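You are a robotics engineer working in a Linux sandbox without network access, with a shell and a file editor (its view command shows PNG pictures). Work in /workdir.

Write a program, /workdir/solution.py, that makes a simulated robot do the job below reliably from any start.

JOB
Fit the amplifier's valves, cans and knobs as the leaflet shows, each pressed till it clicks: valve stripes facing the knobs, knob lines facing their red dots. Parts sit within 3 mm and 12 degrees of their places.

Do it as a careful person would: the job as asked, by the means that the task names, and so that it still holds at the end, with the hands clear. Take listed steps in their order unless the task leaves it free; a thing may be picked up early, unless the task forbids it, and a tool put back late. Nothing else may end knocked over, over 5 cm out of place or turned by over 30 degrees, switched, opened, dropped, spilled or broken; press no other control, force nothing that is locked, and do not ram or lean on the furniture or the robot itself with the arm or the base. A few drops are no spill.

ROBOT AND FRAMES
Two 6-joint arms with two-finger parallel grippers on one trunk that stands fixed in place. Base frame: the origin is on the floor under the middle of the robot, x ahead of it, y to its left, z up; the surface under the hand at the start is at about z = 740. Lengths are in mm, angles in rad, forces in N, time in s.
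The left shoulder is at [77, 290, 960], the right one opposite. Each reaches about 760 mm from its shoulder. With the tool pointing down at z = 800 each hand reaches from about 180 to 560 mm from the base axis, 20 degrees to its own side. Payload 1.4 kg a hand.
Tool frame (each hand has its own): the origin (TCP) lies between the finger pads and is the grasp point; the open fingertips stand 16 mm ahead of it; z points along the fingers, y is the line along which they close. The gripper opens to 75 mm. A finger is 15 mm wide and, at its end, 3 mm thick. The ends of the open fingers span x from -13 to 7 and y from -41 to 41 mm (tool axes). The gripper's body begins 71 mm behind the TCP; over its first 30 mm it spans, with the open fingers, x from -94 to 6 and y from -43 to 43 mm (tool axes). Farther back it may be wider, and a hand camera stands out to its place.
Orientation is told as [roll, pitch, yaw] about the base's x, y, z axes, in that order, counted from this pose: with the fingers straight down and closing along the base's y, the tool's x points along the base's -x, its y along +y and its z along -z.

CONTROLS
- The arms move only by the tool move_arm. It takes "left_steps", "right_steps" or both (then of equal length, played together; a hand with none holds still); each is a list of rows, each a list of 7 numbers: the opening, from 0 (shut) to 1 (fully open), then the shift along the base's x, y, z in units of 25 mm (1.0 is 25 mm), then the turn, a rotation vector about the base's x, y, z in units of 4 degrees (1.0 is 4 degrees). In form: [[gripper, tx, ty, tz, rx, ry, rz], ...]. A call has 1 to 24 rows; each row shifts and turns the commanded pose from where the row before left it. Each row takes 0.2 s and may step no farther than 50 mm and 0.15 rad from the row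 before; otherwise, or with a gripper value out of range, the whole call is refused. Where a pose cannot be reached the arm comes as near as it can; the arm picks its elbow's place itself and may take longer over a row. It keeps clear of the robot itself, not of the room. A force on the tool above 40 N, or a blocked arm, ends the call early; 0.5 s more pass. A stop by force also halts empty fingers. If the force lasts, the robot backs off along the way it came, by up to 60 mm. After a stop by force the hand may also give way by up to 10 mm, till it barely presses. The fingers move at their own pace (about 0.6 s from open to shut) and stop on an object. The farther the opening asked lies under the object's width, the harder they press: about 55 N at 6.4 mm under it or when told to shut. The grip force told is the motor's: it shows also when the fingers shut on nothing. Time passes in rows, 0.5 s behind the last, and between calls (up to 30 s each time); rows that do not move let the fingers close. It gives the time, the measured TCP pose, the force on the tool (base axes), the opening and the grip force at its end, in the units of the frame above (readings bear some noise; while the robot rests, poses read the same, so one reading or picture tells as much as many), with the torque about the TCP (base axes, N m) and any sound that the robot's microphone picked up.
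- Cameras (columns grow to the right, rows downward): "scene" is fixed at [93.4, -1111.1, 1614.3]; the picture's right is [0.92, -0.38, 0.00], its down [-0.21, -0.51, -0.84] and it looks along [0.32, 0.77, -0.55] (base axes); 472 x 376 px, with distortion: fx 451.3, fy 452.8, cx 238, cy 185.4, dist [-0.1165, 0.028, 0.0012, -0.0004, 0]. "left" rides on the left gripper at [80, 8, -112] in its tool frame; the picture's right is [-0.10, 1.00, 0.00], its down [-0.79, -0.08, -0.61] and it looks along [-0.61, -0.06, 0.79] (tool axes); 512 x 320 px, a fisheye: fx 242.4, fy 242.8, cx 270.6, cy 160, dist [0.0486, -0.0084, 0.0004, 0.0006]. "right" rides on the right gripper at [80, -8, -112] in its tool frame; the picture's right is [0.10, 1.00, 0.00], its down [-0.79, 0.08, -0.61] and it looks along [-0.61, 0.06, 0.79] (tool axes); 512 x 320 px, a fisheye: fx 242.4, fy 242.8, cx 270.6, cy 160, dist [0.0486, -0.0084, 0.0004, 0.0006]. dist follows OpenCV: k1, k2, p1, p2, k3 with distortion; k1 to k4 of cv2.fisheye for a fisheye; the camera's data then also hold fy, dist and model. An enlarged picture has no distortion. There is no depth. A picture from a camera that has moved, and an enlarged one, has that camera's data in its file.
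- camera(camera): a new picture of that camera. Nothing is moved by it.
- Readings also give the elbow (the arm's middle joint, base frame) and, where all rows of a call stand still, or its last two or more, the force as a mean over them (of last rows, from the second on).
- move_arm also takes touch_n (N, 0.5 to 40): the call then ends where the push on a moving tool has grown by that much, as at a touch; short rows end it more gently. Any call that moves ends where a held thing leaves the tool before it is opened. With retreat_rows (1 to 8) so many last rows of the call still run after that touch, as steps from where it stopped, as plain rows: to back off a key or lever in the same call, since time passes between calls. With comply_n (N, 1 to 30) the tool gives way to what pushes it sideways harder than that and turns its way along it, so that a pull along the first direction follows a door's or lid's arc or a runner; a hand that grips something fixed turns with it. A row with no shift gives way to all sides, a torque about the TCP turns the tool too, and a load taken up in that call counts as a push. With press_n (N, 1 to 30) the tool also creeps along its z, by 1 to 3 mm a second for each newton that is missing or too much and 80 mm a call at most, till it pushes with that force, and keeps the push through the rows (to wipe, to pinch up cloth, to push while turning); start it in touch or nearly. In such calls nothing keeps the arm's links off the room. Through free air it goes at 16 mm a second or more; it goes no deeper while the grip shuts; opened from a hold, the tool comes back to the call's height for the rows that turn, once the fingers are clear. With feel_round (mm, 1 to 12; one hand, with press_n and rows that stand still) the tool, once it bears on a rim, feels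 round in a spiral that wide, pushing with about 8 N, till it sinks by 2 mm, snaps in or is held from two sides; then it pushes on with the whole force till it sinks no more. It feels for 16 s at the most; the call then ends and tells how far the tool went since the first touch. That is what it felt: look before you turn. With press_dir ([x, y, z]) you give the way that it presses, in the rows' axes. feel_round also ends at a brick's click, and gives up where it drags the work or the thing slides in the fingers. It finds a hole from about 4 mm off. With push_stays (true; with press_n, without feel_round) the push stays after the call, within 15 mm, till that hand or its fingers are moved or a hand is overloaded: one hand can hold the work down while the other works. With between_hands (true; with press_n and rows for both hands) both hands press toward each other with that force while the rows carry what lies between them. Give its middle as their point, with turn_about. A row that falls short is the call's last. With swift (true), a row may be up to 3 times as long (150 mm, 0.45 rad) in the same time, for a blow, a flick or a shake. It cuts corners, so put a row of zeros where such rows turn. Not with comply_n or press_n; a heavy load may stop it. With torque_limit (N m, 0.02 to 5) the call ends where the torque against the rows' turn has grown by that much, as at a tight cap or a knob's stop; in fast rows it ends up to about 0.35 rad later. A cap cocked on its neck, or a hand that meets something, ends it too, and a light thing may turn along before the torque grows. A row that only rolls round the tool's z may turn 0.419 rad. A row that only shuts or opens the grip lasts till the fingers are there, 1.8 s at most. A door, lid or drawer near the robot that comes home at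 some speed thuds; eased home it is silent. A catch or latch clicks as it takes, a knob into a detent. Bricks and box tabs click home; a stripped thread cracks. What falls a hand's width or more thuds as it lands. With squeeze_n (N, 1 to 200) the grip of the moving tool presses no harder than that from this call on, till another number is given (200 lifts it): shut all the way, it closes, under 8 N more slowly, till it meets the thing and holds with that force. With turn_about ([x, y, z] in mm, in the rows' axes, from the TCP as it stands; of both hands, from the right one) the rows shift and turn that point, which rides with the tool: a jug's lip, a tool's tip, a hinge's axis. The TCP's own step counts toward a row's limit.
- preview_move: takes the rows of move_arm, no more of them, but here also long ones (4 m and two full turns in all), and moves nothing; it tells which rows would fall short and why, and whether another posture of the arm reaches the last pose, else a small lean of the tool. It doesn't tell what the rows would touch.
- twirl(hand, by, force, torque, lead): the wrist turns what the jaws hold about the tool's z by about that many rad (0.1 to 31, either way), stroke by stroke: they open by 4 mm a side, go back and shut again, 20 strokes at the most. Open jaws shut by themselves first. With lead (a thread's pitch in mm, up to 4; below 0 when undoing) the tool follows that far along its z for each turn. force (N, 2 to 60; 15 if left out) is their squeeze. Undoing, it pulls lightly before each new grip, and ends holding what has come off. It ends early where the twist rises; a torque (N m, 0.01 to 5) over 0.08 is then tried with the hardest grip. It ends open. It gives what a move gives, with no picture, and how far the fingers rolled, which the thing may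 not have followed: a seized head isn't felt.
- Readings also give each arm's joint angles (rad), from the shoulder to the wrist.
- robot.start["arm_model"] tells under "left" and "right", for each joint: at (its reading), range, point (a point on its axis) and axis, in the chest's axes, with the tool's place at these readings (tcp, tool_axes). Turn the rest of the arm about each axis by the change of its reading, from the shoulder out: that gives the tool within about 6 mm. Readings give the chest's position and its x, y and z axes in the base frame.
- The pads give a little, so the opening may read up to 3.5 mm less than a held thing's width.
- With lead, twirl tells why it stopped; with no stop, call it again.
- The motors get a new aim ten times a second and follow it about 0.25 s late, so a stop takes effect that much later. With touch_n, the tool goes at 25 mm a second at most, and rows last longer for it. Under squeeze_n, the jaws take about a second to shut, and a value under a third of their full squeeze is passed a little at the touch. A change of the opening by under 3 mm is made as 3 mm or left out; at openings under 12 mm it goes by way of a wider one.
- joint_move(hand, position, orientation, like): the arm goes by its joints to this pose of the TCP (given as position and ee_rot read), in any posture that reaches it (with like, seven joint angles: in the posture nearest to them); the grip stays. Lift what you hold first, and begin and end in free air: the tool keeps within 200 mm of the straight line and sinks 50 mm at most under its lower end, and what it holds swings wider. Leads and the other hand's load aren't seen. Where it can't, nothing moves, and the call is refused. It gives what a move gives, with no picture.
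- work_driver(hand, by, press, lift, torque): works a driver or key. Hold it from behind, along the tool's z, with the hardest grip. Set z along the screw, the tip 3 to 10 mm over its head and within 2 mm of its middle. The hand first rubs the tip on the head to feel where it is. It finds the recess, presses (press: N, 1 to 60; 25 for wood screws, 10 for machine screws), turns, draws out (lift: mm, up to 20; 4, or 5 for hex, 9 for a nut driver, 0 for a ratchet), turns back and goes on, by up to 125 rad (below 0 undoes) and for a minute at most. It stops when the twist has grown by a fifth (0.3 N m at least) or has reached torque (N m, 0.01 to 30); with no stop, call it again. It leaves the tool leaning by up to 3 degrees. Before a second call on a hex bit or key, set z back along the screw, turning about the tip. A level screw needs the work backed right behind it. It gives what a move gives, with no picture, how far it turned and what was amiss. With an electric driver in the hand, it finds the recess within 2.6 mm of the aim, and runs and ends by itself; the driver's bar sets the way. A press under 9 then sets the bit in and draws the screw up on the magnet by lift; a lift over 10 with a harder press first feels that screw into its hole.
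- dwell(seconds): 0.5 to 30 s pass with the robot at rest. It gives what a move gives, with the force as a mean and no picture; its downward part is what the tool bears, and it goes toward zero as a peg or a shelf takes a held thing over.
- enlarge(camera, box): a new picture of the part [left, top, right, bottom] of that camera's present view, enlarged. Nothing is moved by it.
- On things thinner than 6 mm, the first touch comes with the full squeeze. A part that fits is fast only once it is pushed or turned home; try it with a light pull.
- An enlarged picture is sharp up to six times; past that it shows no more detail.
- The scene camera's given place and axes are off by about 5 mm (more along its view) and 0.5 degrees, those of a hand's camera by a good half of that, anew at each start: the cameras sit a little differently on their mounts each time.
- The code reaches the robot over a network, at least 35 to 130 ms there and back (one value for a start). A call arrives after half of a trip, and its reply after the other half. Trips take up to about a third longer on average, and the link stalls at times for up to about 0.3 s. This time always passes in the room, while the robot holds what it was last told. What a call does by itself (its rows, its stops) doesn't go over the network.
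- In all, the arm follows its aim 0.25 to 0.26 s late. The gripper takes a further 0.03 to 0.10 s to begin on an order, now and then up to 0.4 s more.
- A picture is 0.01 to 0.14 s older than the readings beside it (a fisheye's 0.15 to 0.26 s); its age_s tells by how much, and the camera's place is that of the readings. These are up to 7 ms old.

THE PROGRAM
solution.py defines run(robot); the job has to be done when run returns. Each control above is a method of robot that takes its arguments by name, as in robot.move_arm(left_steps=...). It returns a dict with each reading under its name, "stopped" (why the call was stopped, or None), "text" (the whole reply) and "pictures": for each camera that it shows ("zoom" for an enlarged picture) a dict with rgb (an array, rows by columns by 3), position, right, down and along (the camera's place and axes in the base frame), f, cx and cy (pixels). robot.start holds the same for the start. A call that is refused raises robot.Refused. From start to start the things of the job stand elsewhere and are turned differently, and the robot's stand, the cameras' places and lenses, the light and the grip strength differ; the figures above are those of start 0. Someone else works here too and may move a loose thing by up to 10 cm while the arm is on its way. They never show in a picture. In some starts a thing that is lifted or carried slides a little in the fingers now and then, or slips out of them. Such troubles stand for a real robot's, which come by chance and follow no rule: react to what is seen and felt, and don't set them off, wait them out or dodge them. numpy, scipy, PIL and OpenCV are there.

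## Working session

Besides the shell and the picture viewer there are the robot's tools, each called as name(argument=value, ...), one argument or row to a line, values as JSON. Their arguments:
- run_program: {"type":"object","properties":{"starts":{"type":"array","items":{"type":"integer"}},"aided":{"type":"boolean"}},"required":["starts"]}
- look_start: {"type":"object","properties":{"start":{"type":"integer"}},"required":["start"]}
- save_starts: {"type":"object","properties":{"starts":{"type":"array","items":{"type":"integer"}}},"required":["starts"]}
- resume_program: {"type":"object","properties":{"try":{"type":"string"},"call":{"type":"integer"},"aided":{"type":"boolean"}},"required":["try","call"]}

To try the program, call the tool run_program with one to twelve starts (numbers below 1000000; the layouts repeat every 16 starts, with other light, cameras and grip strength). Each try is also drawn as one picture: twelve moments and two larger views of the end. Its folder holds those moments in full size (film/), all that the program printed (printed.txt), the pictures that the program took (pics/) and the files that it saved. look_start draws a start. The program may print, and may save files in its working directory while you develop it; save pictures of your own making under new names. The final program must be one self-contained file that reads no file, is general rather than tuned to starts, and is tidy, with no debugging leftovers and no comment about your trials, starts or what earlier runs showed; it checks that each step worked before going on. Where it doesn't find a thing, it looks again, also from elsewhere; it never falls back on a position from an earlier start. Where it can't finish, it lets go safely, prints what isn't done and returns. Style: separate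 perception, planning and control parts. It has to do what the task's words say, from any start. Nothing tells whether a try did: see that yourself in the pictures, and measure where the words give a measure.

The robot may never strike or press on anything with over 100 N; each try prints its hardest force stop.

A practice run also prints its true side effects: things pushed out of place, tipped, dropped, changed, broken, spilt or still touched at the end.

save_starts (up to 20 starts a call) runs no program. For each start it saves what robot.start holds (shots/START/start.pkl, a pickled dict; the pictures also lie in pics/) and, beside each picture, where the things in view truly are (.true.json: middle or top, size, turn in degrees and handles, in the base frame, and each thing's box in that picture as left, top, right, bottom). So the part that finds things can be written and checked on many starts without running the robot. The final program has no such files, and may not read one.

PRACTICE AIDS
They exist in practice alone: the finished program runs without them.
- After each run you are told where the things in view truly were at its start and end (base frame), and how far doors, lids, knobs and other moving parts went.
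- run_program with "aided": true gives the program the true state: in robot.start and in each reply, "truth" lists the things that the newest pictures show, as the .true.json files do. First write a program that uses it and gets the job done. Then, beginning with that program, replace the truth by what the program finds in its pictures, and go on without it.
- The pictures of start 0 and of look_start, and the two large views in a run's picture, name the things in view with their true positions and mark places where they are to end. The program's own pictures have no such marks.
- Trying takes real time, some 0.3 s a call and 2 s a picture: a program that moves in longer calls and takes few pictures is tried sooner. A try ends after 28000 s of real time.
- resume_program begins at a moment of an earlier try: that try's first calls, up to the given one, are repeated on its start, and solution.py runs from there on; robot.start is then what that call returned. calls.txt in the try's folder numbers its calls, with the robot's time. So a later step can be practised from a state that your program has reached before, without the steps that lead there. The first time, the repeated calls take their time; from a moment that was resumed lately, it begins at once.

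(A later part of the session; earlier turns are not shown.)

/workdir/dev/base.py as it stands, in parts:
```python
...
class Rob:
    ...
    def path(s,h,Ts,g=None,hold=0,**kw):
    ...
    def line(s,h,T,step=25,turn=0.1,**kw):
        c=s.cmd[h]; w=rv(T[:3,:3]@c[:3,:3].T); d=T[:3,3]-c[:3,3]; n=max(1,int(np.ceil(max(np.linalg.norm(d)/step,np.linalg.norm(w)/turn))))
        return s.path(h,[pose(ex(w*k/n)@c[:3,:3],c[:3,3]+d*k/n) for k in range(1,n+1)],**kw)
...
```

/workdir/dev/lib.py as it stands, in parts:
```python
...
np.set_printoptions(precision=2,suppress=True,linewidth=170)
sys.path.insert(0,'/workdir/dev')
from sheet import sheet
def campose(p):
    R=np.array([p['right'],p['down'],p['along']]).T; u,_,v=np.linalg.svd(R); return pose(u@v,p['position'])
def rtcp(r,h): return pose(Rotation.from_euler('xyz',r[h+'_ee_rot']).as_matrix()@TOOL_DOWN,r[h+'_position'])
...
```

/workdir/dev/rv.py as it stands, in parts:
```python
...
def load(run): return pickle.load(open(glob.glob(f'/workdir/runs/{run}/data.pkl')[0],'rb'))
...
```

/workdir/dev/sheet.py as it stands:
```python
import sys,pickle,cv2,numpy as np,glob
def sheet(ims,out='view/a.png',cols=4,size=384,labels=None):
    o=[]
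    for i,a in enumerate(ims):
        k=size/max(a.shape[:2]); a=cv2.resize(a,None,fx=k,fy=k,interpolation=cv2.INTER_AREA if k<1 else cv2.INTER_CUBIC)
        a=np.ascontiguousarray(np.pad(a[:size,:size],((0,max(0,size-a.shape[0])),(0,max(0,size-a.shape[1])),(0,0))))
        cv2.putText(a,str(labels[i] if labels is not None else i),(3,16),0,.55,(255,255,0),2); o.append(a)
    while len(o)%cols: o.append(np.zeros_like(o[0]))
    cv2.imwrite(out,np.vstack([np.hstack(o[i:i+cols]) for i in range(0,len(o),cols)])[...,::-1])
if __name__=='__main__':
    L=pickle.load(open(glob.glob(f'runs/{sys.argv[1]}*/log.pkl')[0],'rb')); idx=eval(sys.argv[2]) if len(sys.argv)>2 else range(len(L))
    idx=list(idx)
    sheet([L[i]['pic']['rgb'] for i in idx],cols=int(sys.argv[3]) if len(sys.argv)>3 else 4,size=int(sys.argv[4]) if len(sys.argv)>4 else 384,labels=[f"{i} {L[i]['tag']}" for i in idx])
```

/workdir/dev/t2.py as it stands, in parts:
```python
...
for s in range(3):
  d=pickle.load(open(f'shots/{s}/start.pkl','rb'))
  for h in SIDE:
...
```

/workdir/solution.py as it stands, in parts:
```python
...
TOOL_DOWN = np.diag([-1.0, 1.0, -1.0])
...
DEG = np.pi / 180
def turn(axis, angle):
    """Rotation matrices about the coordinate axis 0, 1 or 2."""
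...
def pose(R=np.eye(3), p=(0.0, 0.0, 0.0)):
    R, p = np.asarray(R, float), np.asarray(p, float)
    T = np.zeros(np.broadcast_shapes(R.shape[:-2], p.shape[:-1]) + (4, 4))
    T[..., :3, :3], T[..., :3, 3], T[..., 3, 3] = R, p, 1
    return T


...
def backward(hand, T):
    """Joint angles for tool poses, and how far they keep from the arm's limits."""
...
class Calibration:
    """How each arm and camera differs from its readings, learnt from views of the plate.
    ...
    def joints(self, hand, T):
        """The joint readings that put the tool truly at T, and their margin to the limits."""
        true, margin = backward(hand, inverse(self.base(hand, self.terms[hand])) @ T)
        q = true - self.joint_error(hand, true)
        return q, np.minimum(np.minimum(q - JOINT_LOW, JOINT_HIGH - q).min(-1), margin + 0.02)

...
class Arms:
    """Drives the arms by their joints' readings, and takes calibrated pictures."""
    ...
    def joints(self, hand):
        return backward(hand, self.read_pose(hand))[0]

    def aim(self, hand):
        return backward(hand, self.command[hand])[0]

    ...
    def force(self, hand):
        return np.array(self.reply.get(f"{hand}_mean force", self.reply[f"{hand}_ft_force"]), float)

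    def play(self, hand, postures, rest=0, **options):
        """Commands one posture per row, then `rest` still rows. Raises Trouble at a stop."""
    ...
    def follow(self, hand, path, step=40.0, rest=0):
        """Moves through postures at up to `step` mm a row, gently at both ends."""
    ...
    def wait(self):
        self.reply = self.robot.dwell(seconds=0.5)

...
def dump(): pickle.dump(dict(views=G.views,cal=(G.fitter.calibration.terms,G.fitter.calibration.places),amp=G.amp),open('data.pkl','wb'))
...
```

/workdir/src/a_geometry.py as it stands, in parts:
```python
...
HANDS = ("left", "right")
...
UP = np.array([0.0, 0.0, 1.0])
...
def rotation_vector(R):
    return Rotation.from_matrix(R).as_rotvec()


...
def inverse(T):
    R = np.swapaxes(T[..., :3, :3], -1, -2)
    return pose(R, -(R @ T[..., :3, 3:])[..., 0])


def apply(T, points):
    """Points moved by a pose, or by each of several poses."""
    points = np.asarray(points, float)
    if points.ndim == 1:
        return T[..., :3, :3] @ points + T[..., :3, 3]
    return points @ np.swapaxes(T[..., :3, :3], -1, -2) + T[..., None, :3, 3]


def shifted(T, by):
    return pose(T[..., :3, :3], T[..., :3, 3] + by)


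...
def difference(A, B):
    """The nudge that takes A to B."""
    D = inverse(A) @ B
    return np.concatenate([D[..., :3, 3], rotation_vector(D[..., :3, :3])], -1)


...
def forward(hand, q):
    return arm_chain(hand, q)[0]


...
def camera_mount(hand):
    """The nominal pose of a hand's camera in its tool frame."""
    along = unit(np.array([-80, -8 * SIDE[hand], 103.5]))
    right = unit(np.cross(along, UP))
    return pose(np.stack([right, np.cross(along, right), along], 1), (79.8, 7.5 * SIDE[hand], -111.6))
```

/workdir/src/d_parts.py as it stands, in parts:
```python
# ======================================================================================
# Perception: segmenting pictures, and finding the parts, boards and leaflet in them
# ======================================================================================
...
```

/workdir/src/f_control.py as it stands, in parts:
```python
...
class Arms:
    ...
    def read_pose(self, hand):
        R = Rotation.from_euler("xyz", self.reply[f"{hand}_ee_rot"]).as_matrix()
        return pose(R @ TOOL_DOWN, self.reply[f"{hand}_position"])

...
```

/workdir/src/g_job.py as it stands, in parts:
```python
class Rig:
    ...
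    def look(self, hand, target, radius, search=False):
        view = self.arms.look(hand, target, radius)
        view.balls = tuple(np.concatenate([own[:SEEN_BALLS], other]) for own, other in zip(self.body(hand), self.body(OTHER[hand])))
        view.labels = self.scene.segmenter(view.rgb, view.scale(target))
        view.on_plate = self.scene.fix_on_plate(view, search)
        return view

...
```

```bash
cd /workdir; cut -c1-200 runs/019_start5/out.txt | grep -v "^ *File\|^  *\^\|^    [a-z]\|recover\|pick_up" | head -64
```

```text
     0 #0    survey 
   153 #68   survey: views 29 boards [array([ 536.3, -284.4]), array([516.7, 242.9])] leaf (array([ 829.1, -153.2]), -92) sc[440 226 782] re[576 185 800] dr[531 271 790] po[ 359 -257  753] po[595 250 
   153 #68    examine rectifier valve left [575.5 184.7 800.1]
   188 #74    examine TROUBLE a rectifier valve is not where it was
   190 #75    examine rectifier valve left [573.1 185.5 800.6]
   201 #81    examine TROUBLE a rectifier valve is not where it was
   204 #82    examine rectifier valve left [573.5 185.8 801.4]
   217 #89    examine TROUBLE a rectifier valve is not where it was
   220 #90    examine rectifier valve left [574.9 186.  799.5]
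   235 #97    examine TROUBLE a rectifier valve is not where it was
   238 #98    examine rectifier valve left [576.1 187.  798.8]
   248 #104   examine TROUBLE a rectifier valve is not where it was
   251 #105   examine rectifier valve left [576.2 187.1 798.2]
   263 #111   examine TROUBLE a rectifier valve is not where it was
   266 #112   examine rectifier valve left [573.8 185.6 800.4]
   276 #118   examine TROUBLE a rectifier valve is not where it was
   279 #119   examine rectifier valve left [573.2 185.9 800.4]
   293 #126   examine: v[50, 51, 52] [574.1 185.2 799.9] err[ 1.5 -1.1 -0.1] tilt 0/0 roll -0 oriented True n=6
   299 #129   sight_in: v53 shift [ 0.8  1.1 -0.1] err[ 2.3 -0.  -0.2] tilt 0/0 roll -0
   306 #134   grip: width 37.8
   308 #136    oracle [54] dead->truth [ 0.8  0.4 -0.9  0.5  0.8] ->edges [-0.9 -0.1 -0.3 -0.3  0.2] 0.40
   308 #136   inspect: oriented True 1.00
   331 #145   oracle [55, 56, 57] dead->truth [-0.4 -0.3  0.2 -0.5 -0.1] ->edges [-0.4  0.2 -0.2  0.2 -0.4] 0.51
   331 #145   fit rectifier valve left z [ 1.4 -4.7 -8.7] cost 1.3
   346 #152    oracle [59, 60] dead->truth [ 1.6  0.8  0.2 -0.5  0.5] ->edges [-0.1  0.2  0.1 -0.   0.3] 0.45
   358 #163    hover: [ 0.2  0.2 -1.9  0.1 -0.   0.2]
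   358 #165    oracle [61, 62] dead->truth [ 0.4  0.  -0.1 -0.1  0. ] ->edges [-0.4  0.3  0.1 -0.   0.2] 0.48
   364 #171    hover: [-0.1 -0.   0.7  0.1 -0.1 -0.1]
   368 #173    let_in: True [-1.3  0.4  4.7 -0.1  0.  -0.2]
   371 #174    push: 20N z 2.0
   371 #175     >> move_arm heard: snap
   374 #175    push: 30N z 0.3
   377 #177   examine power valve left [596.9 250.3 800.7]
   396 #184   examine TROUBLE a power valve is not where it was
   398 #185   examine power valve left [596.  250.  798.6]
   413 #192   examine TROUBLE a power valve is not where it was
   415 #193   examine power valve left [596.8 250.5 796.4]
   430 #199   examine: v[69, 70, 71] [595.1 251.8 801.8] err[1.5 0.3 0.8] tilt 0/0 roll -0 oriented True n=5
   437 #202   sight_in: v72 shift [3.  0.3 0.6] err[4.5 0.6 1.4] tilt 0/0 roll -0
   443 #206   grip: width 28.5
   445 #208    oracle [73] dead->truth [ 0.8  1.6 -0.8  1.4 -0.7] ->edges [-0.1 -0.2 -0.5 -1.2 -0.6] 0.51
   445 #208   inspect: oriented True 1.00
   462 #216   oracle [74, 75, 76] dead->truth [-0.1  0.1 -0.2  0.2  0.9] ->edges [-0.3 -0.4  0.4 -1.3 -0.6] 0.47
   462 #216   fit power valve left z [ 6.  -3.6 -7.1] cost 1.7
   477 #223    oracle [78, 79] dead->truth [ 0.8  0.6 -0.2 -0.5  0.2] ->edges [-0.4  0.3  0.1  0.5 -0. ] 0.56
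   482 #228    hover: [-0.4 -0.1  0.1 -0.1  0.   0. ]
   482 #230    oracle [80, 81] dead->truth [ 0.7 -0.2 -0.1  0.1  0.1] ->edges [-0.2 -0.1  0.1 -0.1  0.1] 0.58
   494 #241    hover: [ 0.9 -0.   0.   0.1 -0.2 -0.1]
   498 #243    let_in: True [ 0.3 -0.4  0.8 -0.1 -0.1  0.1]
   498 #243     Traceback (most recent call last):
         ~~~~^^^^^^^^^^^^
    ~~~~~~~~~~~~~~~^^^^^^
           ~~~~~~~~~~~~~~~^^^^^^^
           ~~~^^^^^^^^^^
           ~~~~~~~~^^^^^^^^^^^^^^^^^^^^^^^^^^^^^^^^
           ~~~^^^^^^^^^^
    ~~~~~~~~~~^^
    ~~~~~~~~~~~~~~^^^^^^^^^^^^^^^^^^^^^^^^^^
           ~~~^^^^^^^^^^
    ~~~~~~~~~^^^^^^^^^^^^^^^^^^^^^^^^^^^^^^^^^^^^^^^^^^^^^^^^^^^^^^^^^^^^^^^^^^^^^^^^^^^^^^^^^^^^^^^^^^^^^^^
                 ~~~~~~~~~~~~~~~~~~~^^^^^^^^^^^^^^^^^^^^^^^^^^^^^^^^^^^^^^
           ~~~~~~~~~~~~^^
Refused: row 10 steps farther than a row can; nothing moved
```

```bash
cd /workdir; grep -l feel_round dev/*.py runs/*/solution.py; head -c 600 runs/019_start5/calls.txt; cat > dev/e20.py <<'E'
import sys; sys.path.insert(0,'/workdir/dev')
from lib import *
def run(robot):
    cal=Calibration(); A=Arms(robot,cal); log=[]; rng=np.random.default_rng(1)
    h='left'
    for T in (pose(turn(2,-.5)@turn(1,-.3)@TOOL_DOWN,(450,120,960)),pose(turn(2,-.5)@turn(1,-.8)@TOOL_DOWN,(570,120,960))):
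        q0=backward(h,T)[0]; A.follow(h,[q0],rest=2)
        seq=np.r_[np.arange(0,1.01,.1),np.arange(.9,-1.01,-.1),np.arange(-.9,.5,.1)]
        for a in seq:
            A.play(h,q0+a*DEG,1); log.append(('st',A.aim(h),A.joints(h),A.force(h)))
        for k in range(3):
            A.wait(); log.append(('w',A.aim(h),A.joints(h),A.force(h)))
        for k in range(16):
            A.play(h,q0+rng.normal(size=6)*.7*DEG,1+2*(k%2)); log.append(('r',A.aim(h),A.joints(h),A.force(h)))
        for k in range(6):
            A.play(h,q0+rng.normal(size=6)*1.5*DEG,1)
            amp=np.linspace(1,.1,12)*np.array([1,-1]*6); A.play(h,q0+np.repeat(amp,2)[:,None]*np.array([.4,.9,.5,.6,.6,.5])*DEG); A.play(h,q0,1); log.append(('d',A.aim(h),A.joints(h),A.force(h)))
    pickle.dump(log,open('j.pkl','wb'))
E
echo "import sys; sys.path.insert(0,'/workdir/dev')
from e20 import run" > solution.py
```

```text
1 1.8 s move_arm
2 4.8 s move_arm
3 4.9 s enlarge
4 10.8 s move_arm
5 12.8 s move_arm
6 12.8 s enlarge
7 18.7 s move_arm
8 19.8 s move_arm
9 19.9 s enlarge
10 24.4 s move_arm
11 24.5 s enlarge
12 30.2 s move_arm
13 31.9 s move_arm
14 32.0 s enlarge
15 36.8 s move_arm
16 37.0 s enlarge
17 41.1 s move_arm
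18 41.1 s enlarge
19 45.2 s move_arm
20 45.3 s enlarge
21 50.8 s move_arm
22 53.2 s move_arm
23 53.2 s enlarge
24 57.3 s move_arm
25 57.4 s enlarge
26 62.9 s move_arm
27 64.3 s move_arm
28 64.3 s enlarge
29 70.0 s move_arm
30 70.0 s enlarge
31 75.5 s move_arm
32 77.5 s move_arm
33 77.5 s enlarg
```

run_program(
  starts=[11],
  aided=true,
)

```text
start 11: the program ran to its end; ended at 229 s after 166 calls; force stops 0; side effects: none; picture: runs/020_start11/film.png
truly, at the start (base frame, mm): valve amplifier middle [510.0, 17.0, 796.0], turned -4.0 degrees; rectifier valve middle [595.0, 186.0, 793.0], turned -55.0 degrees; power valve middle [595.0, 254.0, 794.0], turned -110.0 degrees; power valve middle [592.0, -308.0, 794.0], turned -40.0 degrees; driver valve middle [525.0, 254.0, 781.0], turned -75.0 degrees; driver valve middle [483.0, -397.0, 755.0], turned -3.0 degrees; screening can middle [525.0, 186.0, 792.0], turned -90.0 degrees; screening can middle [608.0, -219.0, 780.0], turned -84.0 degrees; tone knob middle [435.0, 169.0, 767.0], turned -70.0 degrees; volume knob middle [537.0, -217.0, 767.0], turned 83.0 degrees; tone knob middle [423.0, -321.0, 767.0], turned -23.0 degrees; valve board middle [525.0, 220.0, 749.0], turned -90.0 degrees; knob board middle [522.0, -274.0, 749.0], turned -90.0 degrees
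truly, at the end (base frame, mm): valve amplifier middle [510.0, 17.0, 796.0], turned -4.0 degrees; rectifier valve middle [595.0, 186.0, 793.0], turned -55.0 degrees; power valve middle [595.0, 254.0, 794.0], turned -110.0 degrees; power valve middle [592.0, -308.0, 794.0], turned -40.0 degrees; driver valve middle [525.0, 254.0, 781.0], turned -75.0 degrees; driver valve middle [483.0, -397.0, 755.0], turned -3.0 degrees; screening can middle [525.0, 186.0, 792.0], turned -90.0 degrees; screening can middle [608.0, -219.0, 780.0], turned -84.0 degrees; tone knob middle [435.0, 169.0, 767.0], turned -70.0 degrees; volume knob middle [537.0, -217.0, 767.0], turned 83.0 degrees; tone knob middle [423.0, -321.0, 767.0], turned -23.0 degrees; valve board middle [525.0, 220.0, 749.0], turned -90.0 degrees; amplifier leaflet middle [801.0, -48.0, 873.0], turned -88.0 degrees; knob board middle [522.0, -274.0, 749.0], turned -90.0 degrees
```

```bash
cd /workdir; cat > dev/plot.py <<'E'
import numpy as np, cv2
COL=[(200,0,0),(0,140,0),(0,0,220),(200,140,0),(160,0,160),(0,160,160)]
def panel(series,w=400,h=300,title='',lines=True):
    im=np.full((h,w,3),255,np.uint8); P=np.vstack([np.c_[x,y] for x,y in series]); lo,hi=P.min(0),P.max(0); sp=np.maximum(hi-lo,1e-9); lo,hi=lo-.05*sp,hi+.05*sp
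    f=lambda p:(np.array([35,h-18])+(p-lo)/(hi-lo)*[w-40,-(h-24)]).astype(int)
    for ax in (0,1):
        st=10**np.floor(np.log10(sp[ax]/2)); st*=5 if sp[ax]/st>12 else 2 if sp[ax]/st>7 else 1
        for t in np.arange(np.ceil(lo[ax]/st),hi[ax]/st)*st:
            a,b=lo.copy(),hi.copy(); a[ax]=b[ax]=t; cv2.line(im,f(a),f(b),(150,)*3 if abs(t)<1e-9 else (225,)*3); cv2.putText(im,f'{t:.3g}',f(a)+([-10,14] if ax==0 else [-33,4]),0,.35,(0,0,0))
    for k,(x,y) in enumerate(series):
        U=f(np.c_[x,y])
        if lines is True or (lines and lines[k]): cv2.polylines(im,[U.astype(np.int32)],False,COL[k%6],1,cv2.LINE_AA)
        for u in U: cv2.circle(im,u,2,COL[k%6],-1)
    cv2.putText(im,title,(40,14),0,.45,(0,0,0)); return im
def save(ims,cols=3,path='/workdir/view/a.png'):
    ims=ims+[ims[0]*0]*(-len(ims)%cols); cv2.imwrite(path,np.vstack([np.hstack(ims[i:i+cols]) for i in range(0,len(ims),cols)])[...,::-1])
E
python - <<'E'
import sys; sys.path.insert(0,'dev')
from lib import *; from plot import *
L=pickle.load(open('runs/020_start11/j.pkl','rb')); n=len(L)//2; ims=[]
for j in range(6):
    S=[]
    for P in (L[:n],L[n:]):
        q0=P[0][1]; st=[l for l in P if l[0] in('st','w')]; S.append((np.array([(l[1]-q0)[j]/DEG for l in st]),np.array([(l[2]-q0)[j]/DEG for l in st])))
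    ims.append(panel(S,400,260,f'J{j+1} cmd->q'))
for j in range(6):
    S=[]
    for P in (L[:n],L[n:]):
        r=[l for l in P if l[0]=='r']; S.append((np.array([(b[1]-a[2])[j]/DEG for a,b in zip(r,r[1:])]),np.array([(b[1]-b[2])[j]/DEG for a,b in zip(r,r[1:])])))
    ims.append(panel(S,400,260,f'J{j+1} demand->lag',False))
save(ims)
for P in (L[:n],L[n:]): print(np.array([(l[1]-l[2])/DEG for l in P if l[0]=='d']))
E
```

```text
[[-0.02  0.1   0.06 -0.28  0.    0.04]
 [-0.01  0.11  0.07 -0.24  0.04  0.15]
 [ 0.09  0.23 -0.03 -0.1   0.09  0.25]
 [ 0.01  0.03  0.02 -0.05 -0.02 -0.05]
 [-0.04  0.31 -0.2  -0.1  -0.19 -0.25]
 [-0.01  0.22  0.03 -0.13 -0.16 -0.18]]
[[-0.03  0.43 -0.47  0.07 -0.17 -0.06]
 [-0.06  0.24 -0.52  0.07 -0.23 -0.05]
 [-0.13  0.18 -0.39  0.05 -0.11  0.05]
 [ 0.01  0.39 -0.51  0.3  -0.05 -0.09]
 [-0.03  0.31 -0.6   0.38 -0.25 -0.16]
 [-0.08  0.11 -0.29  0.01 -0.12 -0.07]]
```

View /workdir/view/a.png

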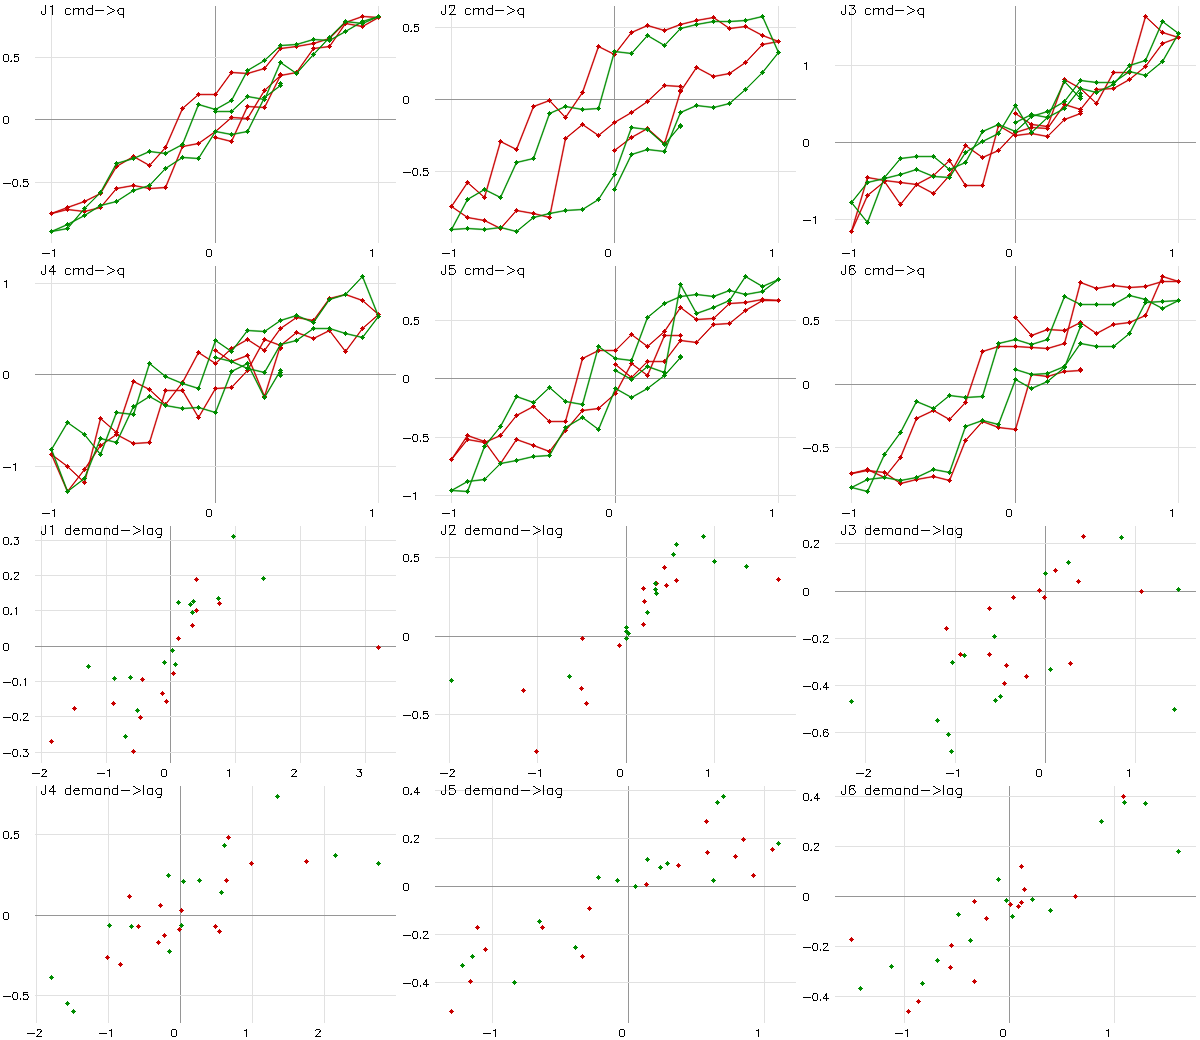

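```bash
cd /workdir; cat > dev/e20.py <<'E'
import sys; sys.path.insert(0,'/workdir/dev')
from lib import *
def run(robot):
    cal=Calibration(); A=Arms(robot,cal); log=[]; rng=np.random.default_rng(1)
    h='left'
    for T in (pose(turn(2,-.5)@turn(1,-.6)@TOOL_DOWN,(520,120,960)),):
        q0=backward(h,T)[0]; A.follow(h,[q0],rest=2)
        seq=np.r_[np.arange(0,1.01,.1),np.arange(.9,-1.01,-.1),np.arange(-.9,.5,.1),[.4]*4]
        for a in seq:
            A.play(h,q0+a*DEG,1); r=A.reply; q1=A.joints(h); v=A.look(h,np.array([520,120,800.]),30); A.wait()
            log.append((A.aim(h),q1,np.delete(r['left_joint angles'],2),v.q,A.joints(h),np.delete(A.reply['left_joint angles'],2),r['left_position'],r['left_ee_rot']))
    print(r['text']); pickle.dump(log,open('j.pkl','wb'))
E
```

```text
(no output)
```

run_program(
  starts=[11],
  aided=true,
)

```text
start 11: the program ran to its end; ended at 111 s after 148 calls; force stops 0; side effects: none; picture: runs/021_start11/film.png
truly, at the start (base frame, mm): valve amplifier middle [510.0, 17.0, 796.0], turned -4.0 degrees; rectifier valve middle [595.0, 186.0, 793.0], turned -55.0 degrees; power valve middle [595.0, 254.0, 794.0], turned -110.0 degrees; power valve middle [592.0, -308.0, 794.0], turned -40.0 degrees; driver valve middle [525.0, 254.0, 781.0], turned -75.0 degrees; driver valve middle [483.0, -397.0, 755.0], turned -3.0 degrees; screening can middle [525.0, 186.0, 792.0], turned -90.0 degrees; screening can middle [608.0, -219.0, 780.0], turned -84.0 degrees; tone knob middle [435.0, 169.0, 767.0], turned -70.0 degrees; volume knob middle [537.0, -217.0, 767.0], turned 83.0 degrees; tone knob middle [423.0, -321.0, 767.0], turned -23.0 degrees; valve board middle [525.0, 220.0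, 749.0], turned -90.0 degrees; knob board middle [522.0, -274.0, 749.0], turned -90.0 degrees
truly, at the end (base frame, mm): valve amplifier middle [510.0, 17.0, 796.0], turned -4.0 degrees; rectifier valve middle [595.0, 186.0, 793.0], turned -55.0 degrees; power valve middle [595.0, 254.0, 794.0], turned -110.0 degrees; power valve middle [592.0, -308.0, 794.0], turned -40.0 degrees; driver valve middle [525.0, 254.0, 781.0], turned -75.0 degrees; driver valve middle [483.0, -397.0, 755.0], turned -3.0 degrees; screening can middle [525.0, 186.0, 792.0], turned -90.0 degrees; screening can middle [608.0, -219.0, 780.0], turned -84.0 degrees; tone knob middle [435.0, 169.0, 767.0], turned -70.0 degrees; volume knob middle [537.0, -217.0, 767.0], turned 83.0 degrees; tone knob middle [423.0, -321.0, 767.0], turned -23.0 degrees; valve board middle [525.0, 220.0, 749.0], turned -90.0 degrees; amplifier leaflet middle [801.0, -48.0, 873.0], turned -88.0 degrees; knob board middle [522.0, -274.0, 749.0], turned -90.0 degrees
time: 109.7
left_position: [515.6, 119.8, 953.9]
left_ee_rot: [-0.004, -0.581, -0.501]
left_ft_force: [0.5, 0.0, 1.2]
left_mean force: [0.96, -0.13, 0.59]
left_wrist_torque: [-0.02, 0.03, -0.03]
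left_gripper_width: 75.0
left_gripper_force: 0.1
left_joint angles: [0.36, 0.489, 0.0, 1.379, 0.698, 1.491, -0.117]
left_elbow: [194.9, 249.1, 1193.0]
right_position: [286.4, -426.5, 1008.3]
right_ee_rot: [-0.012, -0.002, -0.004]
right_ft_force: [0.4, -0.2, -0.6]
right_mean force: [-0.1, 0.11, 0.2]
right_wrist_torque: [0.02, 0.0, -0.01]
right_gripper_width: 75.0
right_gripper_force: 0.1
right_joint angles: [-0.431, 0.099, 0.0, 1.609, 1.428, 1.581, -0.429]
right_elbow: [101.9, -318.9, 1222.9]
left joints allow a turn about the tool's z of: [1.92, -2.269]
chest position: [0.2, -0.1, 960.0]
chest axes: [[1.0, 0.0, 0.0], [0.0, 1.0, 0.0], [0.0, 0.0, 1.0]]
```

```bash
cd /workdir; python - <<'E'
import sys; sys.path.insert(0,'dev')
from lib import *; from plot import *
L=pickle.load(open('runs/021_start11/j.pkl','rb')); ims=[]; C=[np.array(c) for c in zip(*L)]
for j in range(6): ims.append(panel([((C[0]-C[0][0])[:,j]/DEG,(C[k]-C[0][0])[:,j]/DEG) for k in (1,2,3)],460,330,f'J{j+1} red pose, green joints, blue camera'))
save(ims)
for a,b in ((1,2),(1,3),(2,3),(1,4),(2,5),(3,5)): print(a,b,((C[a]-C[b])/DEG).mean(0),((C[a]-C[b])/DEG).std(0), difference(forward('left',C[a]),forward('left',C[b])).std(0)*[1,1,1,57,57,57])
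E
```

```text
1 2 [-0.01 -0.   -0.01 -0.01 -0.   -0.01] [0.04 0.05 0.08 0.07 0.07 0.06] [0.32 0.35 0.31 0.07 0.05 0.06]
1 3 [ 0.18 -0.13  0.2  -0.18  0.14  0.08] [0.03 0.05 0.1  0.08 0.06 0.05] [0.2  0.21 0.14 0.04 0.04 0.03]
2 3 [ 0.19 -0.13  0.21 -0.17  0.15  0.08] [0.05 0.05 0.06 0.05 0.04 0.04] [0.3  0.48 0.31 0.05 0.05 0.05]
1 4 [ 0.01 -0.01  0.01 -0.01  0.01  0.01] [0.04 0.03 0.05 0.06 0.05 0.04] [0.16 0.28 0.09 0.04 0.04 0.04]
2 5 [ 0.01 -0.01 -0.    0.    0.01  0.  ] [0.06 0.04 0.03 0.03 0.03 0.04] [0.29 0.46 0.3  0.03 0.05 0.03]
3 5 [-0.18  0.12 -0.21  0.18 -0.14 -0.08] [0.05 0.05 0.06 0.05 0.04 0.03] [0.34 0.44 0.32 0.04 0.06 0.05]
```

View /workdir/view/a.png

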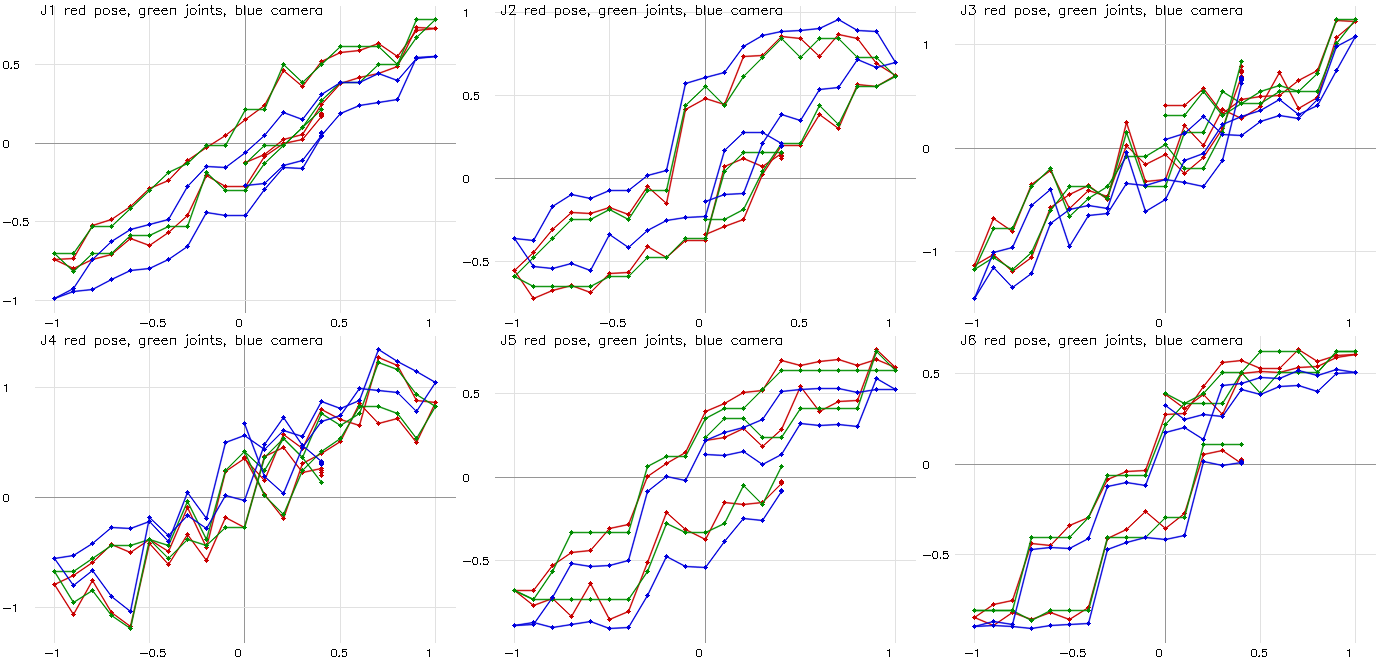

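```bash
cd /workdir; python - <<'E'
import sys; sys.path.insert(0,'dev')
from lib import *; from plot import *
import glob
L=pickle.load(open('runs/021_start11/j.pkl','rb')); ims=[]; C=[np.array(c) for c in zip(*L)]
A,B=forward('left',C[0]),forward('left',C[1]); n=np.arange(len(A))
ims.append(panel([(n,(B-A)[:,k,3]) for k in range(3)],690,330,'pos read-cmd'))
r=rotation_vector(B[:,:3,:3]@np.swapaxes(A[:,:3,:3],1,2))/DEG
ims.append(panel([(n,r[:,k]) for k in range(3)],690,330,'rot read-cmd'))
ims.append(panel([(n,(C[1]-C[0])[:,k]/DEG) for k in range(3)],690,330,'J1-3 read-cmd'))
ims.append(panel([(n,(C[1]-C[0])[:,k]/DEG) for k in range(3,6)],690,330,'J4-6 read-cmd'))
save(ims,2)
X=[];Y=[]
for p in sorted(glob.glob('runs/01[67]_*/fit2.pkl')):
    s=p.split('start')[1].split('/')[0]; f=f'shots/{s}/start.pkl'
    if not os.path.exists(f): continue
    S=pickle.load(open(f,'rb')); F=pickle.load(open(p,'rb'))
    for h in HANDS:
        X.append(difference(camera_mount(h),inverse(rtcp(S,h))@campose(S['pictures'][h]))*[1,1,1,57,57,57]); Y.append(F['cal'][0][h][12:18]*[1,1,1,57,57,57])
X,Y=np.array(X),np.array(Y); print(len(X))
if len(X): print(X.mean(0),X.std(0)); print(Y.mean(0),Y.std(0)); print((X+Y).mean(0),(X+Y).std(0))
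E
ls shots
```

```text
0
0
1
10
11
12
13
14
15
16
17
2
27
3
31
4
43
5
6
7
8
9
```

View /workdir/view/a.png

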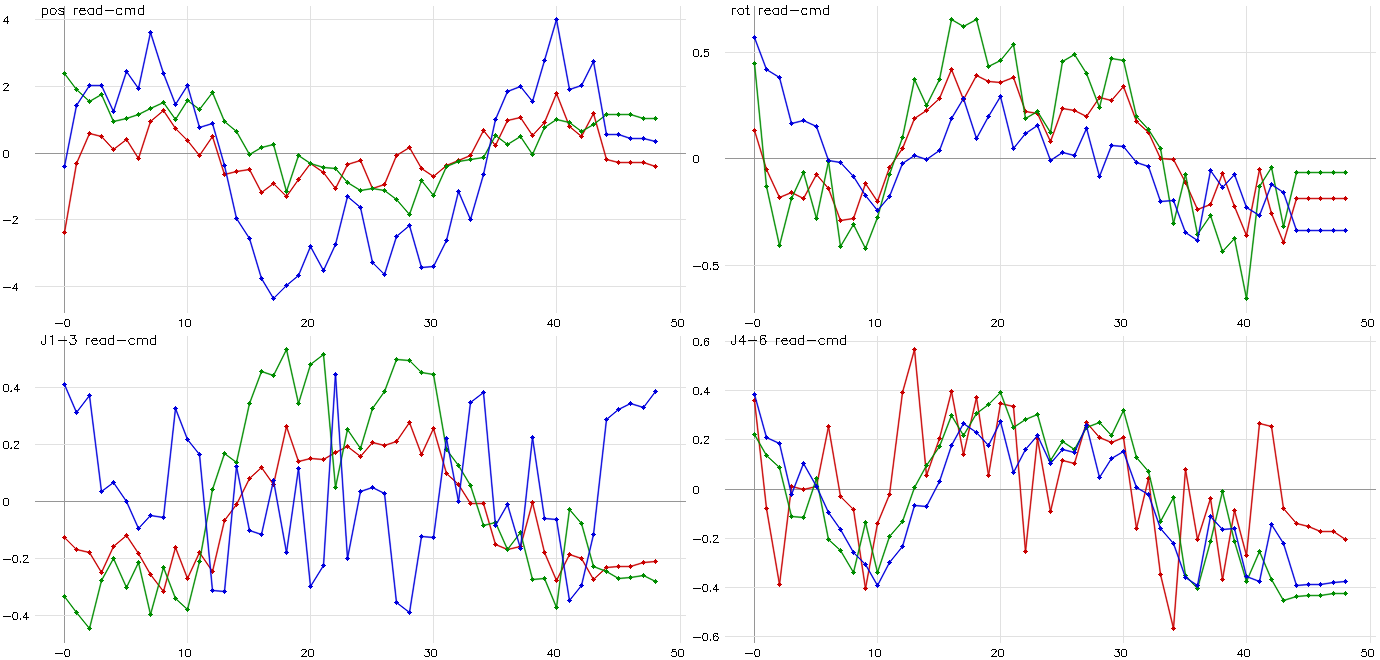

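```bash
cd /workdir; cat > dev/e20.py <<'E'
import sys; sys.path.insert(0,'/workdir/dev')
from lib import *
def run(robot):
    cal=Calibration(); A=Arms(robot,cal); log=[]; seed=int(abs(robot.start['left_position'][1])*10); rng=np.random.default_rng(seed)
    h='left'; tip=np.array([0,0,60.]); H=np.array([.15,.35,.12,.2,.25,.22])*DEG
    A.follow('right',[backward('right',pose(turn(2,-.5)@TOOL_DOWN,(250,-400,960)))[0]])
    for T in (pose(turn(2,-.5)@turn(1,-.3)@TOOL_DOWN,(450,120,950)),pose(turn(2,-.9)@turn(1,-.8)@TOOL_DOWN,(570,120,950))):
        q0=backward(h,T)[0]; A.follow(h,[q0],rest=2)
        for name,alpha,hk,rows,dith in (('A',.5,1,1,0),('Aslow',.5,1,4,0),('noH',.5,0,1,0),('a.8',.8,1,2,0),('a.3',.3,1,2,0),('dith',.5,0,2,1)):
            bias=np.zeros(6); E=[]
            for c in range(6):
                G=shifted(T,np.r_[rng.normal(size=2)*1.,0]); e=[]
                for z in (12,8,4,0):
                    goal=backward(h,shifted(G,z*UP))[0]; q=A.joints(h); cmd=goal+bias+hk*H*np.clip((goal-q)/(.1*DEG),-1,1); path=np.linspace(A.aim(h),cmd,rows+1)[1:]
                    if dith: path=np.vstack([path,cmd+H*np.array([2.5,2.5,-2.1,-2.1,1.7,1.7,-1.4,-1.4,1.1,1.1,-.8,-.8,0])[:,None]])
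                    A.play(h,path,1); bias+=alpha*(goal-A.joints(h)); e.append(apply(A.read_pose(h),tip)-apply(shifted(G,z*UP),tip))
                E.append(e)
            E=np.array(E); log.append((name,E))
    open('out.txt','w').write('\n'.join(f"{n:6s} lateral {np.sqrt(np.mean(np.sum(E[1:,:,:2]**2,-1),0))} z {np.sqrt(np.mean(E[1:,:,2]**2,0))} first {np.linalg.norm(E[0,:,:2],axis=-1)}" for n,E in log)+'\n')
E
```

```text
(no output)
```

run_program(
  starts=[11,5],
  aided=true,
)

```text
start 11: the program ran to its end; ended at 479 s after 291 calls; force stops 0; side effects: none; picture: runs/022_start11/film.png
truly, at the start (base frame, mm): valve amplifier middle [510.0, 17.0, 796.0], turned -4.0 degrees; rectifier valve middle [595.0, 186.0, 793.0], turned -55.0 degrees; power valve middle [595.0, 254.0, 794.0], turned -110.0 degrees; power valve middle [592.0, -308.0, 794.0], turned -40.0 degrees; driver valve middle [525.0, 254.0, 781.0], turned -75.0 degrees; driver valve middle [483.0, -397.0, 755.0], turned -3.0 degrees; screening can middle [525.0, 186.0, 792.0], turned -90.0 degrees; screening can middle [608.0, -219.0, 780.0], turned -84.0 degrees; tone knob middle [435.0, 169.0, 767.0], turned -70.0 degrees; volume knob middle [537.0, -217.0, 767.0], turned 83.0 degrees; tone knob middle [423.0, -321.0, 767.0], turned -23.0 degrees; valve board middle [525.0, 220.0, 749.0], turned -90.0 degrees; knob board middle [522.0, -274.0, 749.0], turned -90.0 degrees
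truly, at the end (base frame, mm): valve amplifier middle [510.0, 17.0, 796.0], turned -4.0 degrees; rectifier valve middle [595.0, 186.0, 793.0], turned -55.0 degrees; power valve middle [595.0, 254.0, 794.0], turned -110.0 degrees; power valve middle [592.0, -308.0, 794.0], turned -40.0 degrees; driver valve middle [525.0, 254.0, 781.0], turned -75.0 degrees; driver valve middle [483.0, -397.0, 755.0], turned -3.0 degrees; screening can middle [525.0, 186.0, 792.0], turned -90.0 degrees; screening can middle [608.0, -219.0, 780.0], turned -84.0 degrees; tone knob middle [435.0, 169.0, 767.0], turned -70.0 degrees; volume knob middle [537.0, -217.0, 767.0], turned 83.0 degrees; tone knob middle [423.0, -321.0, 767.0], turned -23.0 degrees; valve board middle [525.0, 220.0, 749.0], turned -90.0 degrees; amplifier leaflet middle [801.0, -48.0, 873.0], turned -88.0 degrees; knob board middle [522.0, -274.0, 749.0], turned -90.0 degrees

start 5: the program ran to its end; ended at 468 s after 291 calls; force stops 0; side effects: none; picture: runs/022_start5/film.png
truly, at the start (base frame, mm): valve amplifier middle [496.0, 12.0, 796.0], turned 173.0 degrees; rectifier valve middle [564.0, 186.0, 793.0], turned -73.0 degrees; power valve middle [585.0, 251.0, 794.0], turned -128.0 degrees; power valve middle [356.0, -257.0, 755.0], turned -89.0 degrees; driver valve middle [519.0, 272.0, 781.0], turned -93.0 degrees; driver valve middle [545.0, -403.0, 755.0], turned -178.0 degrees; screening can middle [427.0, 228.0, 780.0], turned -103.0 degrees; screening can middle [525.0, -246.0, 792.0], turned -90.0 degrees; tone knob middle [445.0, 287.0, 767.0], turned -69.0 degrees; volume knob middle [582.0, -255.0, 767.0], turned -96.0 degrees; tone knob middle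 [471.0, -402.0, 749.0], turned -96.0 degrees; valve board middle [508.0, 240.0, 749.0], turned -108.0 degrees; knob board middle [525.0, -280.0, 749.0], turned -90.0 degrees
truly, at the end (base frame, mm): valve amplifier middle [496.0, 12.0, 796.0], turned 173.0 degrees; rectifier valve middle [564.0, 186.0, 793.0], turned -73.0 degrees; power valve middle [585.0, 251.0, 794.0], turned -128.0 degrees; power valve middle [356.0, -257.0, 755.0], turned -89.0 degrees; driver valve middle [519.0, 272.0, 781.0], turned -93.0 degrees; driver valve middle [545.0, -403.0, 755.0], turned -178.0 degrees; screening can middle [427.0, 228.0, 780.0], turned -103.0 degrees; screening can middle [525.0, -246.0, 792.0], turned -90.0 degrees; tone knob middle [445.0, 287.0, 767.0], turned -69.0 degrees; volume knob middle [582.0, -255.0, 767.0], turned -96.0 degrees; tone knob middle [471.0, -402.0, 749.0], turned -96.0 degrees; valve board middle [508.0, 240.0, 749.0], turned -108.0 degrees; knob board middle [525.0, -280.0, 749.0], turned -90.0 degrees; amplifier leaflet middle [800.0, -137.0, 873.0], turned -94.0 degrees
```

```bash
cd /workdir; cat runs/022_*/out.txt; tail -1 dev/net3.log
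```

```text
A      lateral [1.2  0.73 1.27 0.9 ] z [1.77 1.06 1.21 1.12] first [1.6  0.9  1.31 1.13]
Aslow  lateral [1.21 0.83 1.04 0.76] z [1.81 1.53 1.99 1.08] first [0.75 0.46 0.5  0.88]
noH    lateral [0.58 0.75 0.91 0.38] z [2.15 1.51 1.69 0.63] first [0.92 1.78 0.9  1.44]
a.8    lateral [1.3  0.95 1.24 0.71] z [1.86 1.41 1.74 1.3 ] first [0.38 1.24 0.62 0.46]
a.3    lateral [1.31 1.34 0.84 0.93] z [2.14 1.77 0.72 1.06] first [0.71 0.91 0.96 0.43]
dith   lateral [0.64 0.72 0.82 0.7 ] z [0.43 0.69 0.71 0.67] first [1.5  1.28 1.07 0.66]
A      lateral [1.75 1.26 0.93 0.88] z [3.1  2.03 1.6  1.1 ] first [0.77 0.48 0.97 0.23]
Aslow  lateral [1.   0.96 0.9  0.84] z [2.32 1.29 1.1  0.87] first [1.12 0.89 0.61 1.34]
noH    lateral [0.81 1.1  0.97 0.67] z [3.84 1.41 3.08 2.15] first [0.32 0.3  0.64 0.38]
a.8    lateral [1.98 1.79 1.23 1.46] z [1.75 2.34 1.31 1.05] first [0.04 1.42 0.7  0.8 ]
a.3    lateral [1.2  0.91 0.47 0.78] z [3.17 1.74 0.92 0.92] first [1.04 1.45 1.19 0.88]
dith   lateral [0.73 0.57 0.72 0.95] z [1.11 0.76 1.16 0.34] first [1.59 2.39 0.72 0.5 ]
A      lateral [1.49 1.46 0.4  0.57] z [1.82 1.39 0.97 1.29] first [0.21 0.94 0.14 0.18]
Aslow  lateral [1.51 0.95 0.81 0.81] z [2.47 1.17 1.52 0.57] first [0.92 1.24 0.69 0.75]
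noH    lateral [1.74 1.15 0.63 0.96] z [5.09 2.55 0.68 1.35] first [0.76 0.85 0.41 1.47]
a.8    lateral [1.99 1.2  1.26 0.79] z [3.   1.99 1.19 1.02] first [1.4  1.73 0.4  0.29]
a.3    lateral [1.07 0.94 0.47 0.84] z [1.33 1.05 0.46 1.62] first [1.08 0.47 0.6  0.29]
dith   lateral [0.64 0.78 0.48 0.71] z [0.74 0.56 1.01 0.59] first [1.7  0.6  0.27 0.17]
A      lateral [1.79 0.81 0.89 0.7 ] z [3.87 1.92 2.04 1.64] first [1.   1.47 0.91 0.13]
Aslow  lateral [0.74 0.88 0.63 0.68] z [1.76 1.3  1.36 0.88] first [0.63 0.99 0.3  0.79]
noH    lateral [1.05 0.56 1.18 0.76] z [6.83 3.13 2.77 1.12] first [1.1  0.35 0.11 0.59]
a.8    lateral [1.35 1.2  0.99 0.87] z [2.38 2.34 2.19 1.26] first [0.36 1.62 0.53 0.78]
a.3    lateral [0.99 0.94 0.7  1.11] z [2.45 1.42 1.67 1.27] first [0.76 1.72 0.32 1.57]
dith   lateral [1.   0.73 0.5  0.74] z [1.68 1.29 0.88 0.83] first [1.09 0.65 0.43 0.99]
22000 4050 [0.2669 0.0124 0.0073 0.0034]
```

```bash
cd /workdir; python - <<'E'
import sys; sys.path.insert(0,'dev')
from lib import *
import glob
X={}
for f in glob.glob('shots/*/start.pkl'):
    S=pickle.load(open(f,'rb')); s=int(f.split('/')[1])
    for h in HANDS: X[s,h]=difference(camera_mount(h),inverse(rtcp(S,h))@campose(S['pictures'][h]))*[1,1,1,57,57,57]
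for h in HANDS: A=np.array([x for k,x in X.items() if k[1]==h]); print(h,A.mean(0),A.std(0))
for s in (11,27,43,5,0,2): print(s,X[s,'left'],X[s,'right'])
for s in (11,5,2):
    D=pickle.load(open(f'runs/019_start{s}/data.pkl','rb')); print(s,[D['cal'][0][h][12:19]*[1,1,1,57,57,57,57] for h in HANDS])
E
grep -n "camera_mount\|\.mount(" src/*.py | cut -c1-170
```

```text
left [ 0.2  -0.1  -0.24  0.08  0.07 -0.08] [0.56 0.52 0.31 0.06 0.06 0.07]
right [-0.27 -0.32  0.07  0.09 -0.07  0.1 ] [0.23 0.22 0.22 0.06 0.05 0.07]
11 [ 1.09  0.25 -0.04  0.08  0.   -0.07] [-0.39 -0.63 -0.33  0.16 -0.1   0.05]
27 [ 0.73 -0.29 -0.39  0.1   0.22 -0.12] [-0.65 -0.54 -0.05  0.02 -0.03  0.07]
43 [-0.26 -0.29 -0.41  0.1   0.05 -0.09] [-0.12  0.03 -0.13  0.15 -0.05  0.15]
5 [-0.06 -0.39 -0.47  0.01 -0.04 -0.03] [-0.37 -0.4   0.08  0.06 -0.17  0.16]
0 [-0.53  0.3   0.22  0.08  0.1  -0.06] [-0.12 -0.13  0.1   0.14 -0.11  0.15]
2 [ 0.32  0.16  0.04  0.13  0.02 -0.06] [-0.22 -0.6  -0.16  0.14 -0.11  0.1 ]
11 [array([-0.77, -0.08, -0.25,  0.19,  0.21,  0.17, -0.19]), array([ 0.44,  0.56, -2.25, -0.21, -0.03, -0.01, -0.16])]
5 [array([ 0.89, -2.61,  3.25, -0.13,  0.27,  0.16, -0.1 ]), array([-0.89,  0.37, -0.53, -0.1 ,  0.02,  0.06, -0.14])]
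2 [array([ 0.83, -2.25, -2.41, -0.34,  0.16,  0.11, -0.12]), array([ 1.76, -1.25,  1.45, -0.08,  0.17,  0.09, -0.14])]
src/a_geometry.py:164:def camera_mount(hand):
src/c_amplifier.py:227:        return nudged(camera_mount(hand), (self.terms[hand] if terms is None else terms)[12:18])
src/c_amplifier.py:231:        return self.tool(view.hand, view.q, view.lag) @ self.mount(view.hand)
src/c_amplifier.py:268:                    expected = self.tool(hand, q, lag, terms[hand]) @ self.mount(hand, terms[hand])
src/e_planning.py:172:    tools = sight @ pose(aside) @ inverse(room.calibration.mount(room.hand))
src/e_planning.py:184:    eyes = apply(tools, room.calibration.mount(room.hand)[:3, 3])
src/f_control.py:130:        x, y, z = apply(inverse(self.tool(hand) @ self.calibration.mount(hand)), target)
src/f_control.py:138:        q = backward(hand, pose(axes, picture["position"]) @ inverse(camera_mount(hand)))[0]
```

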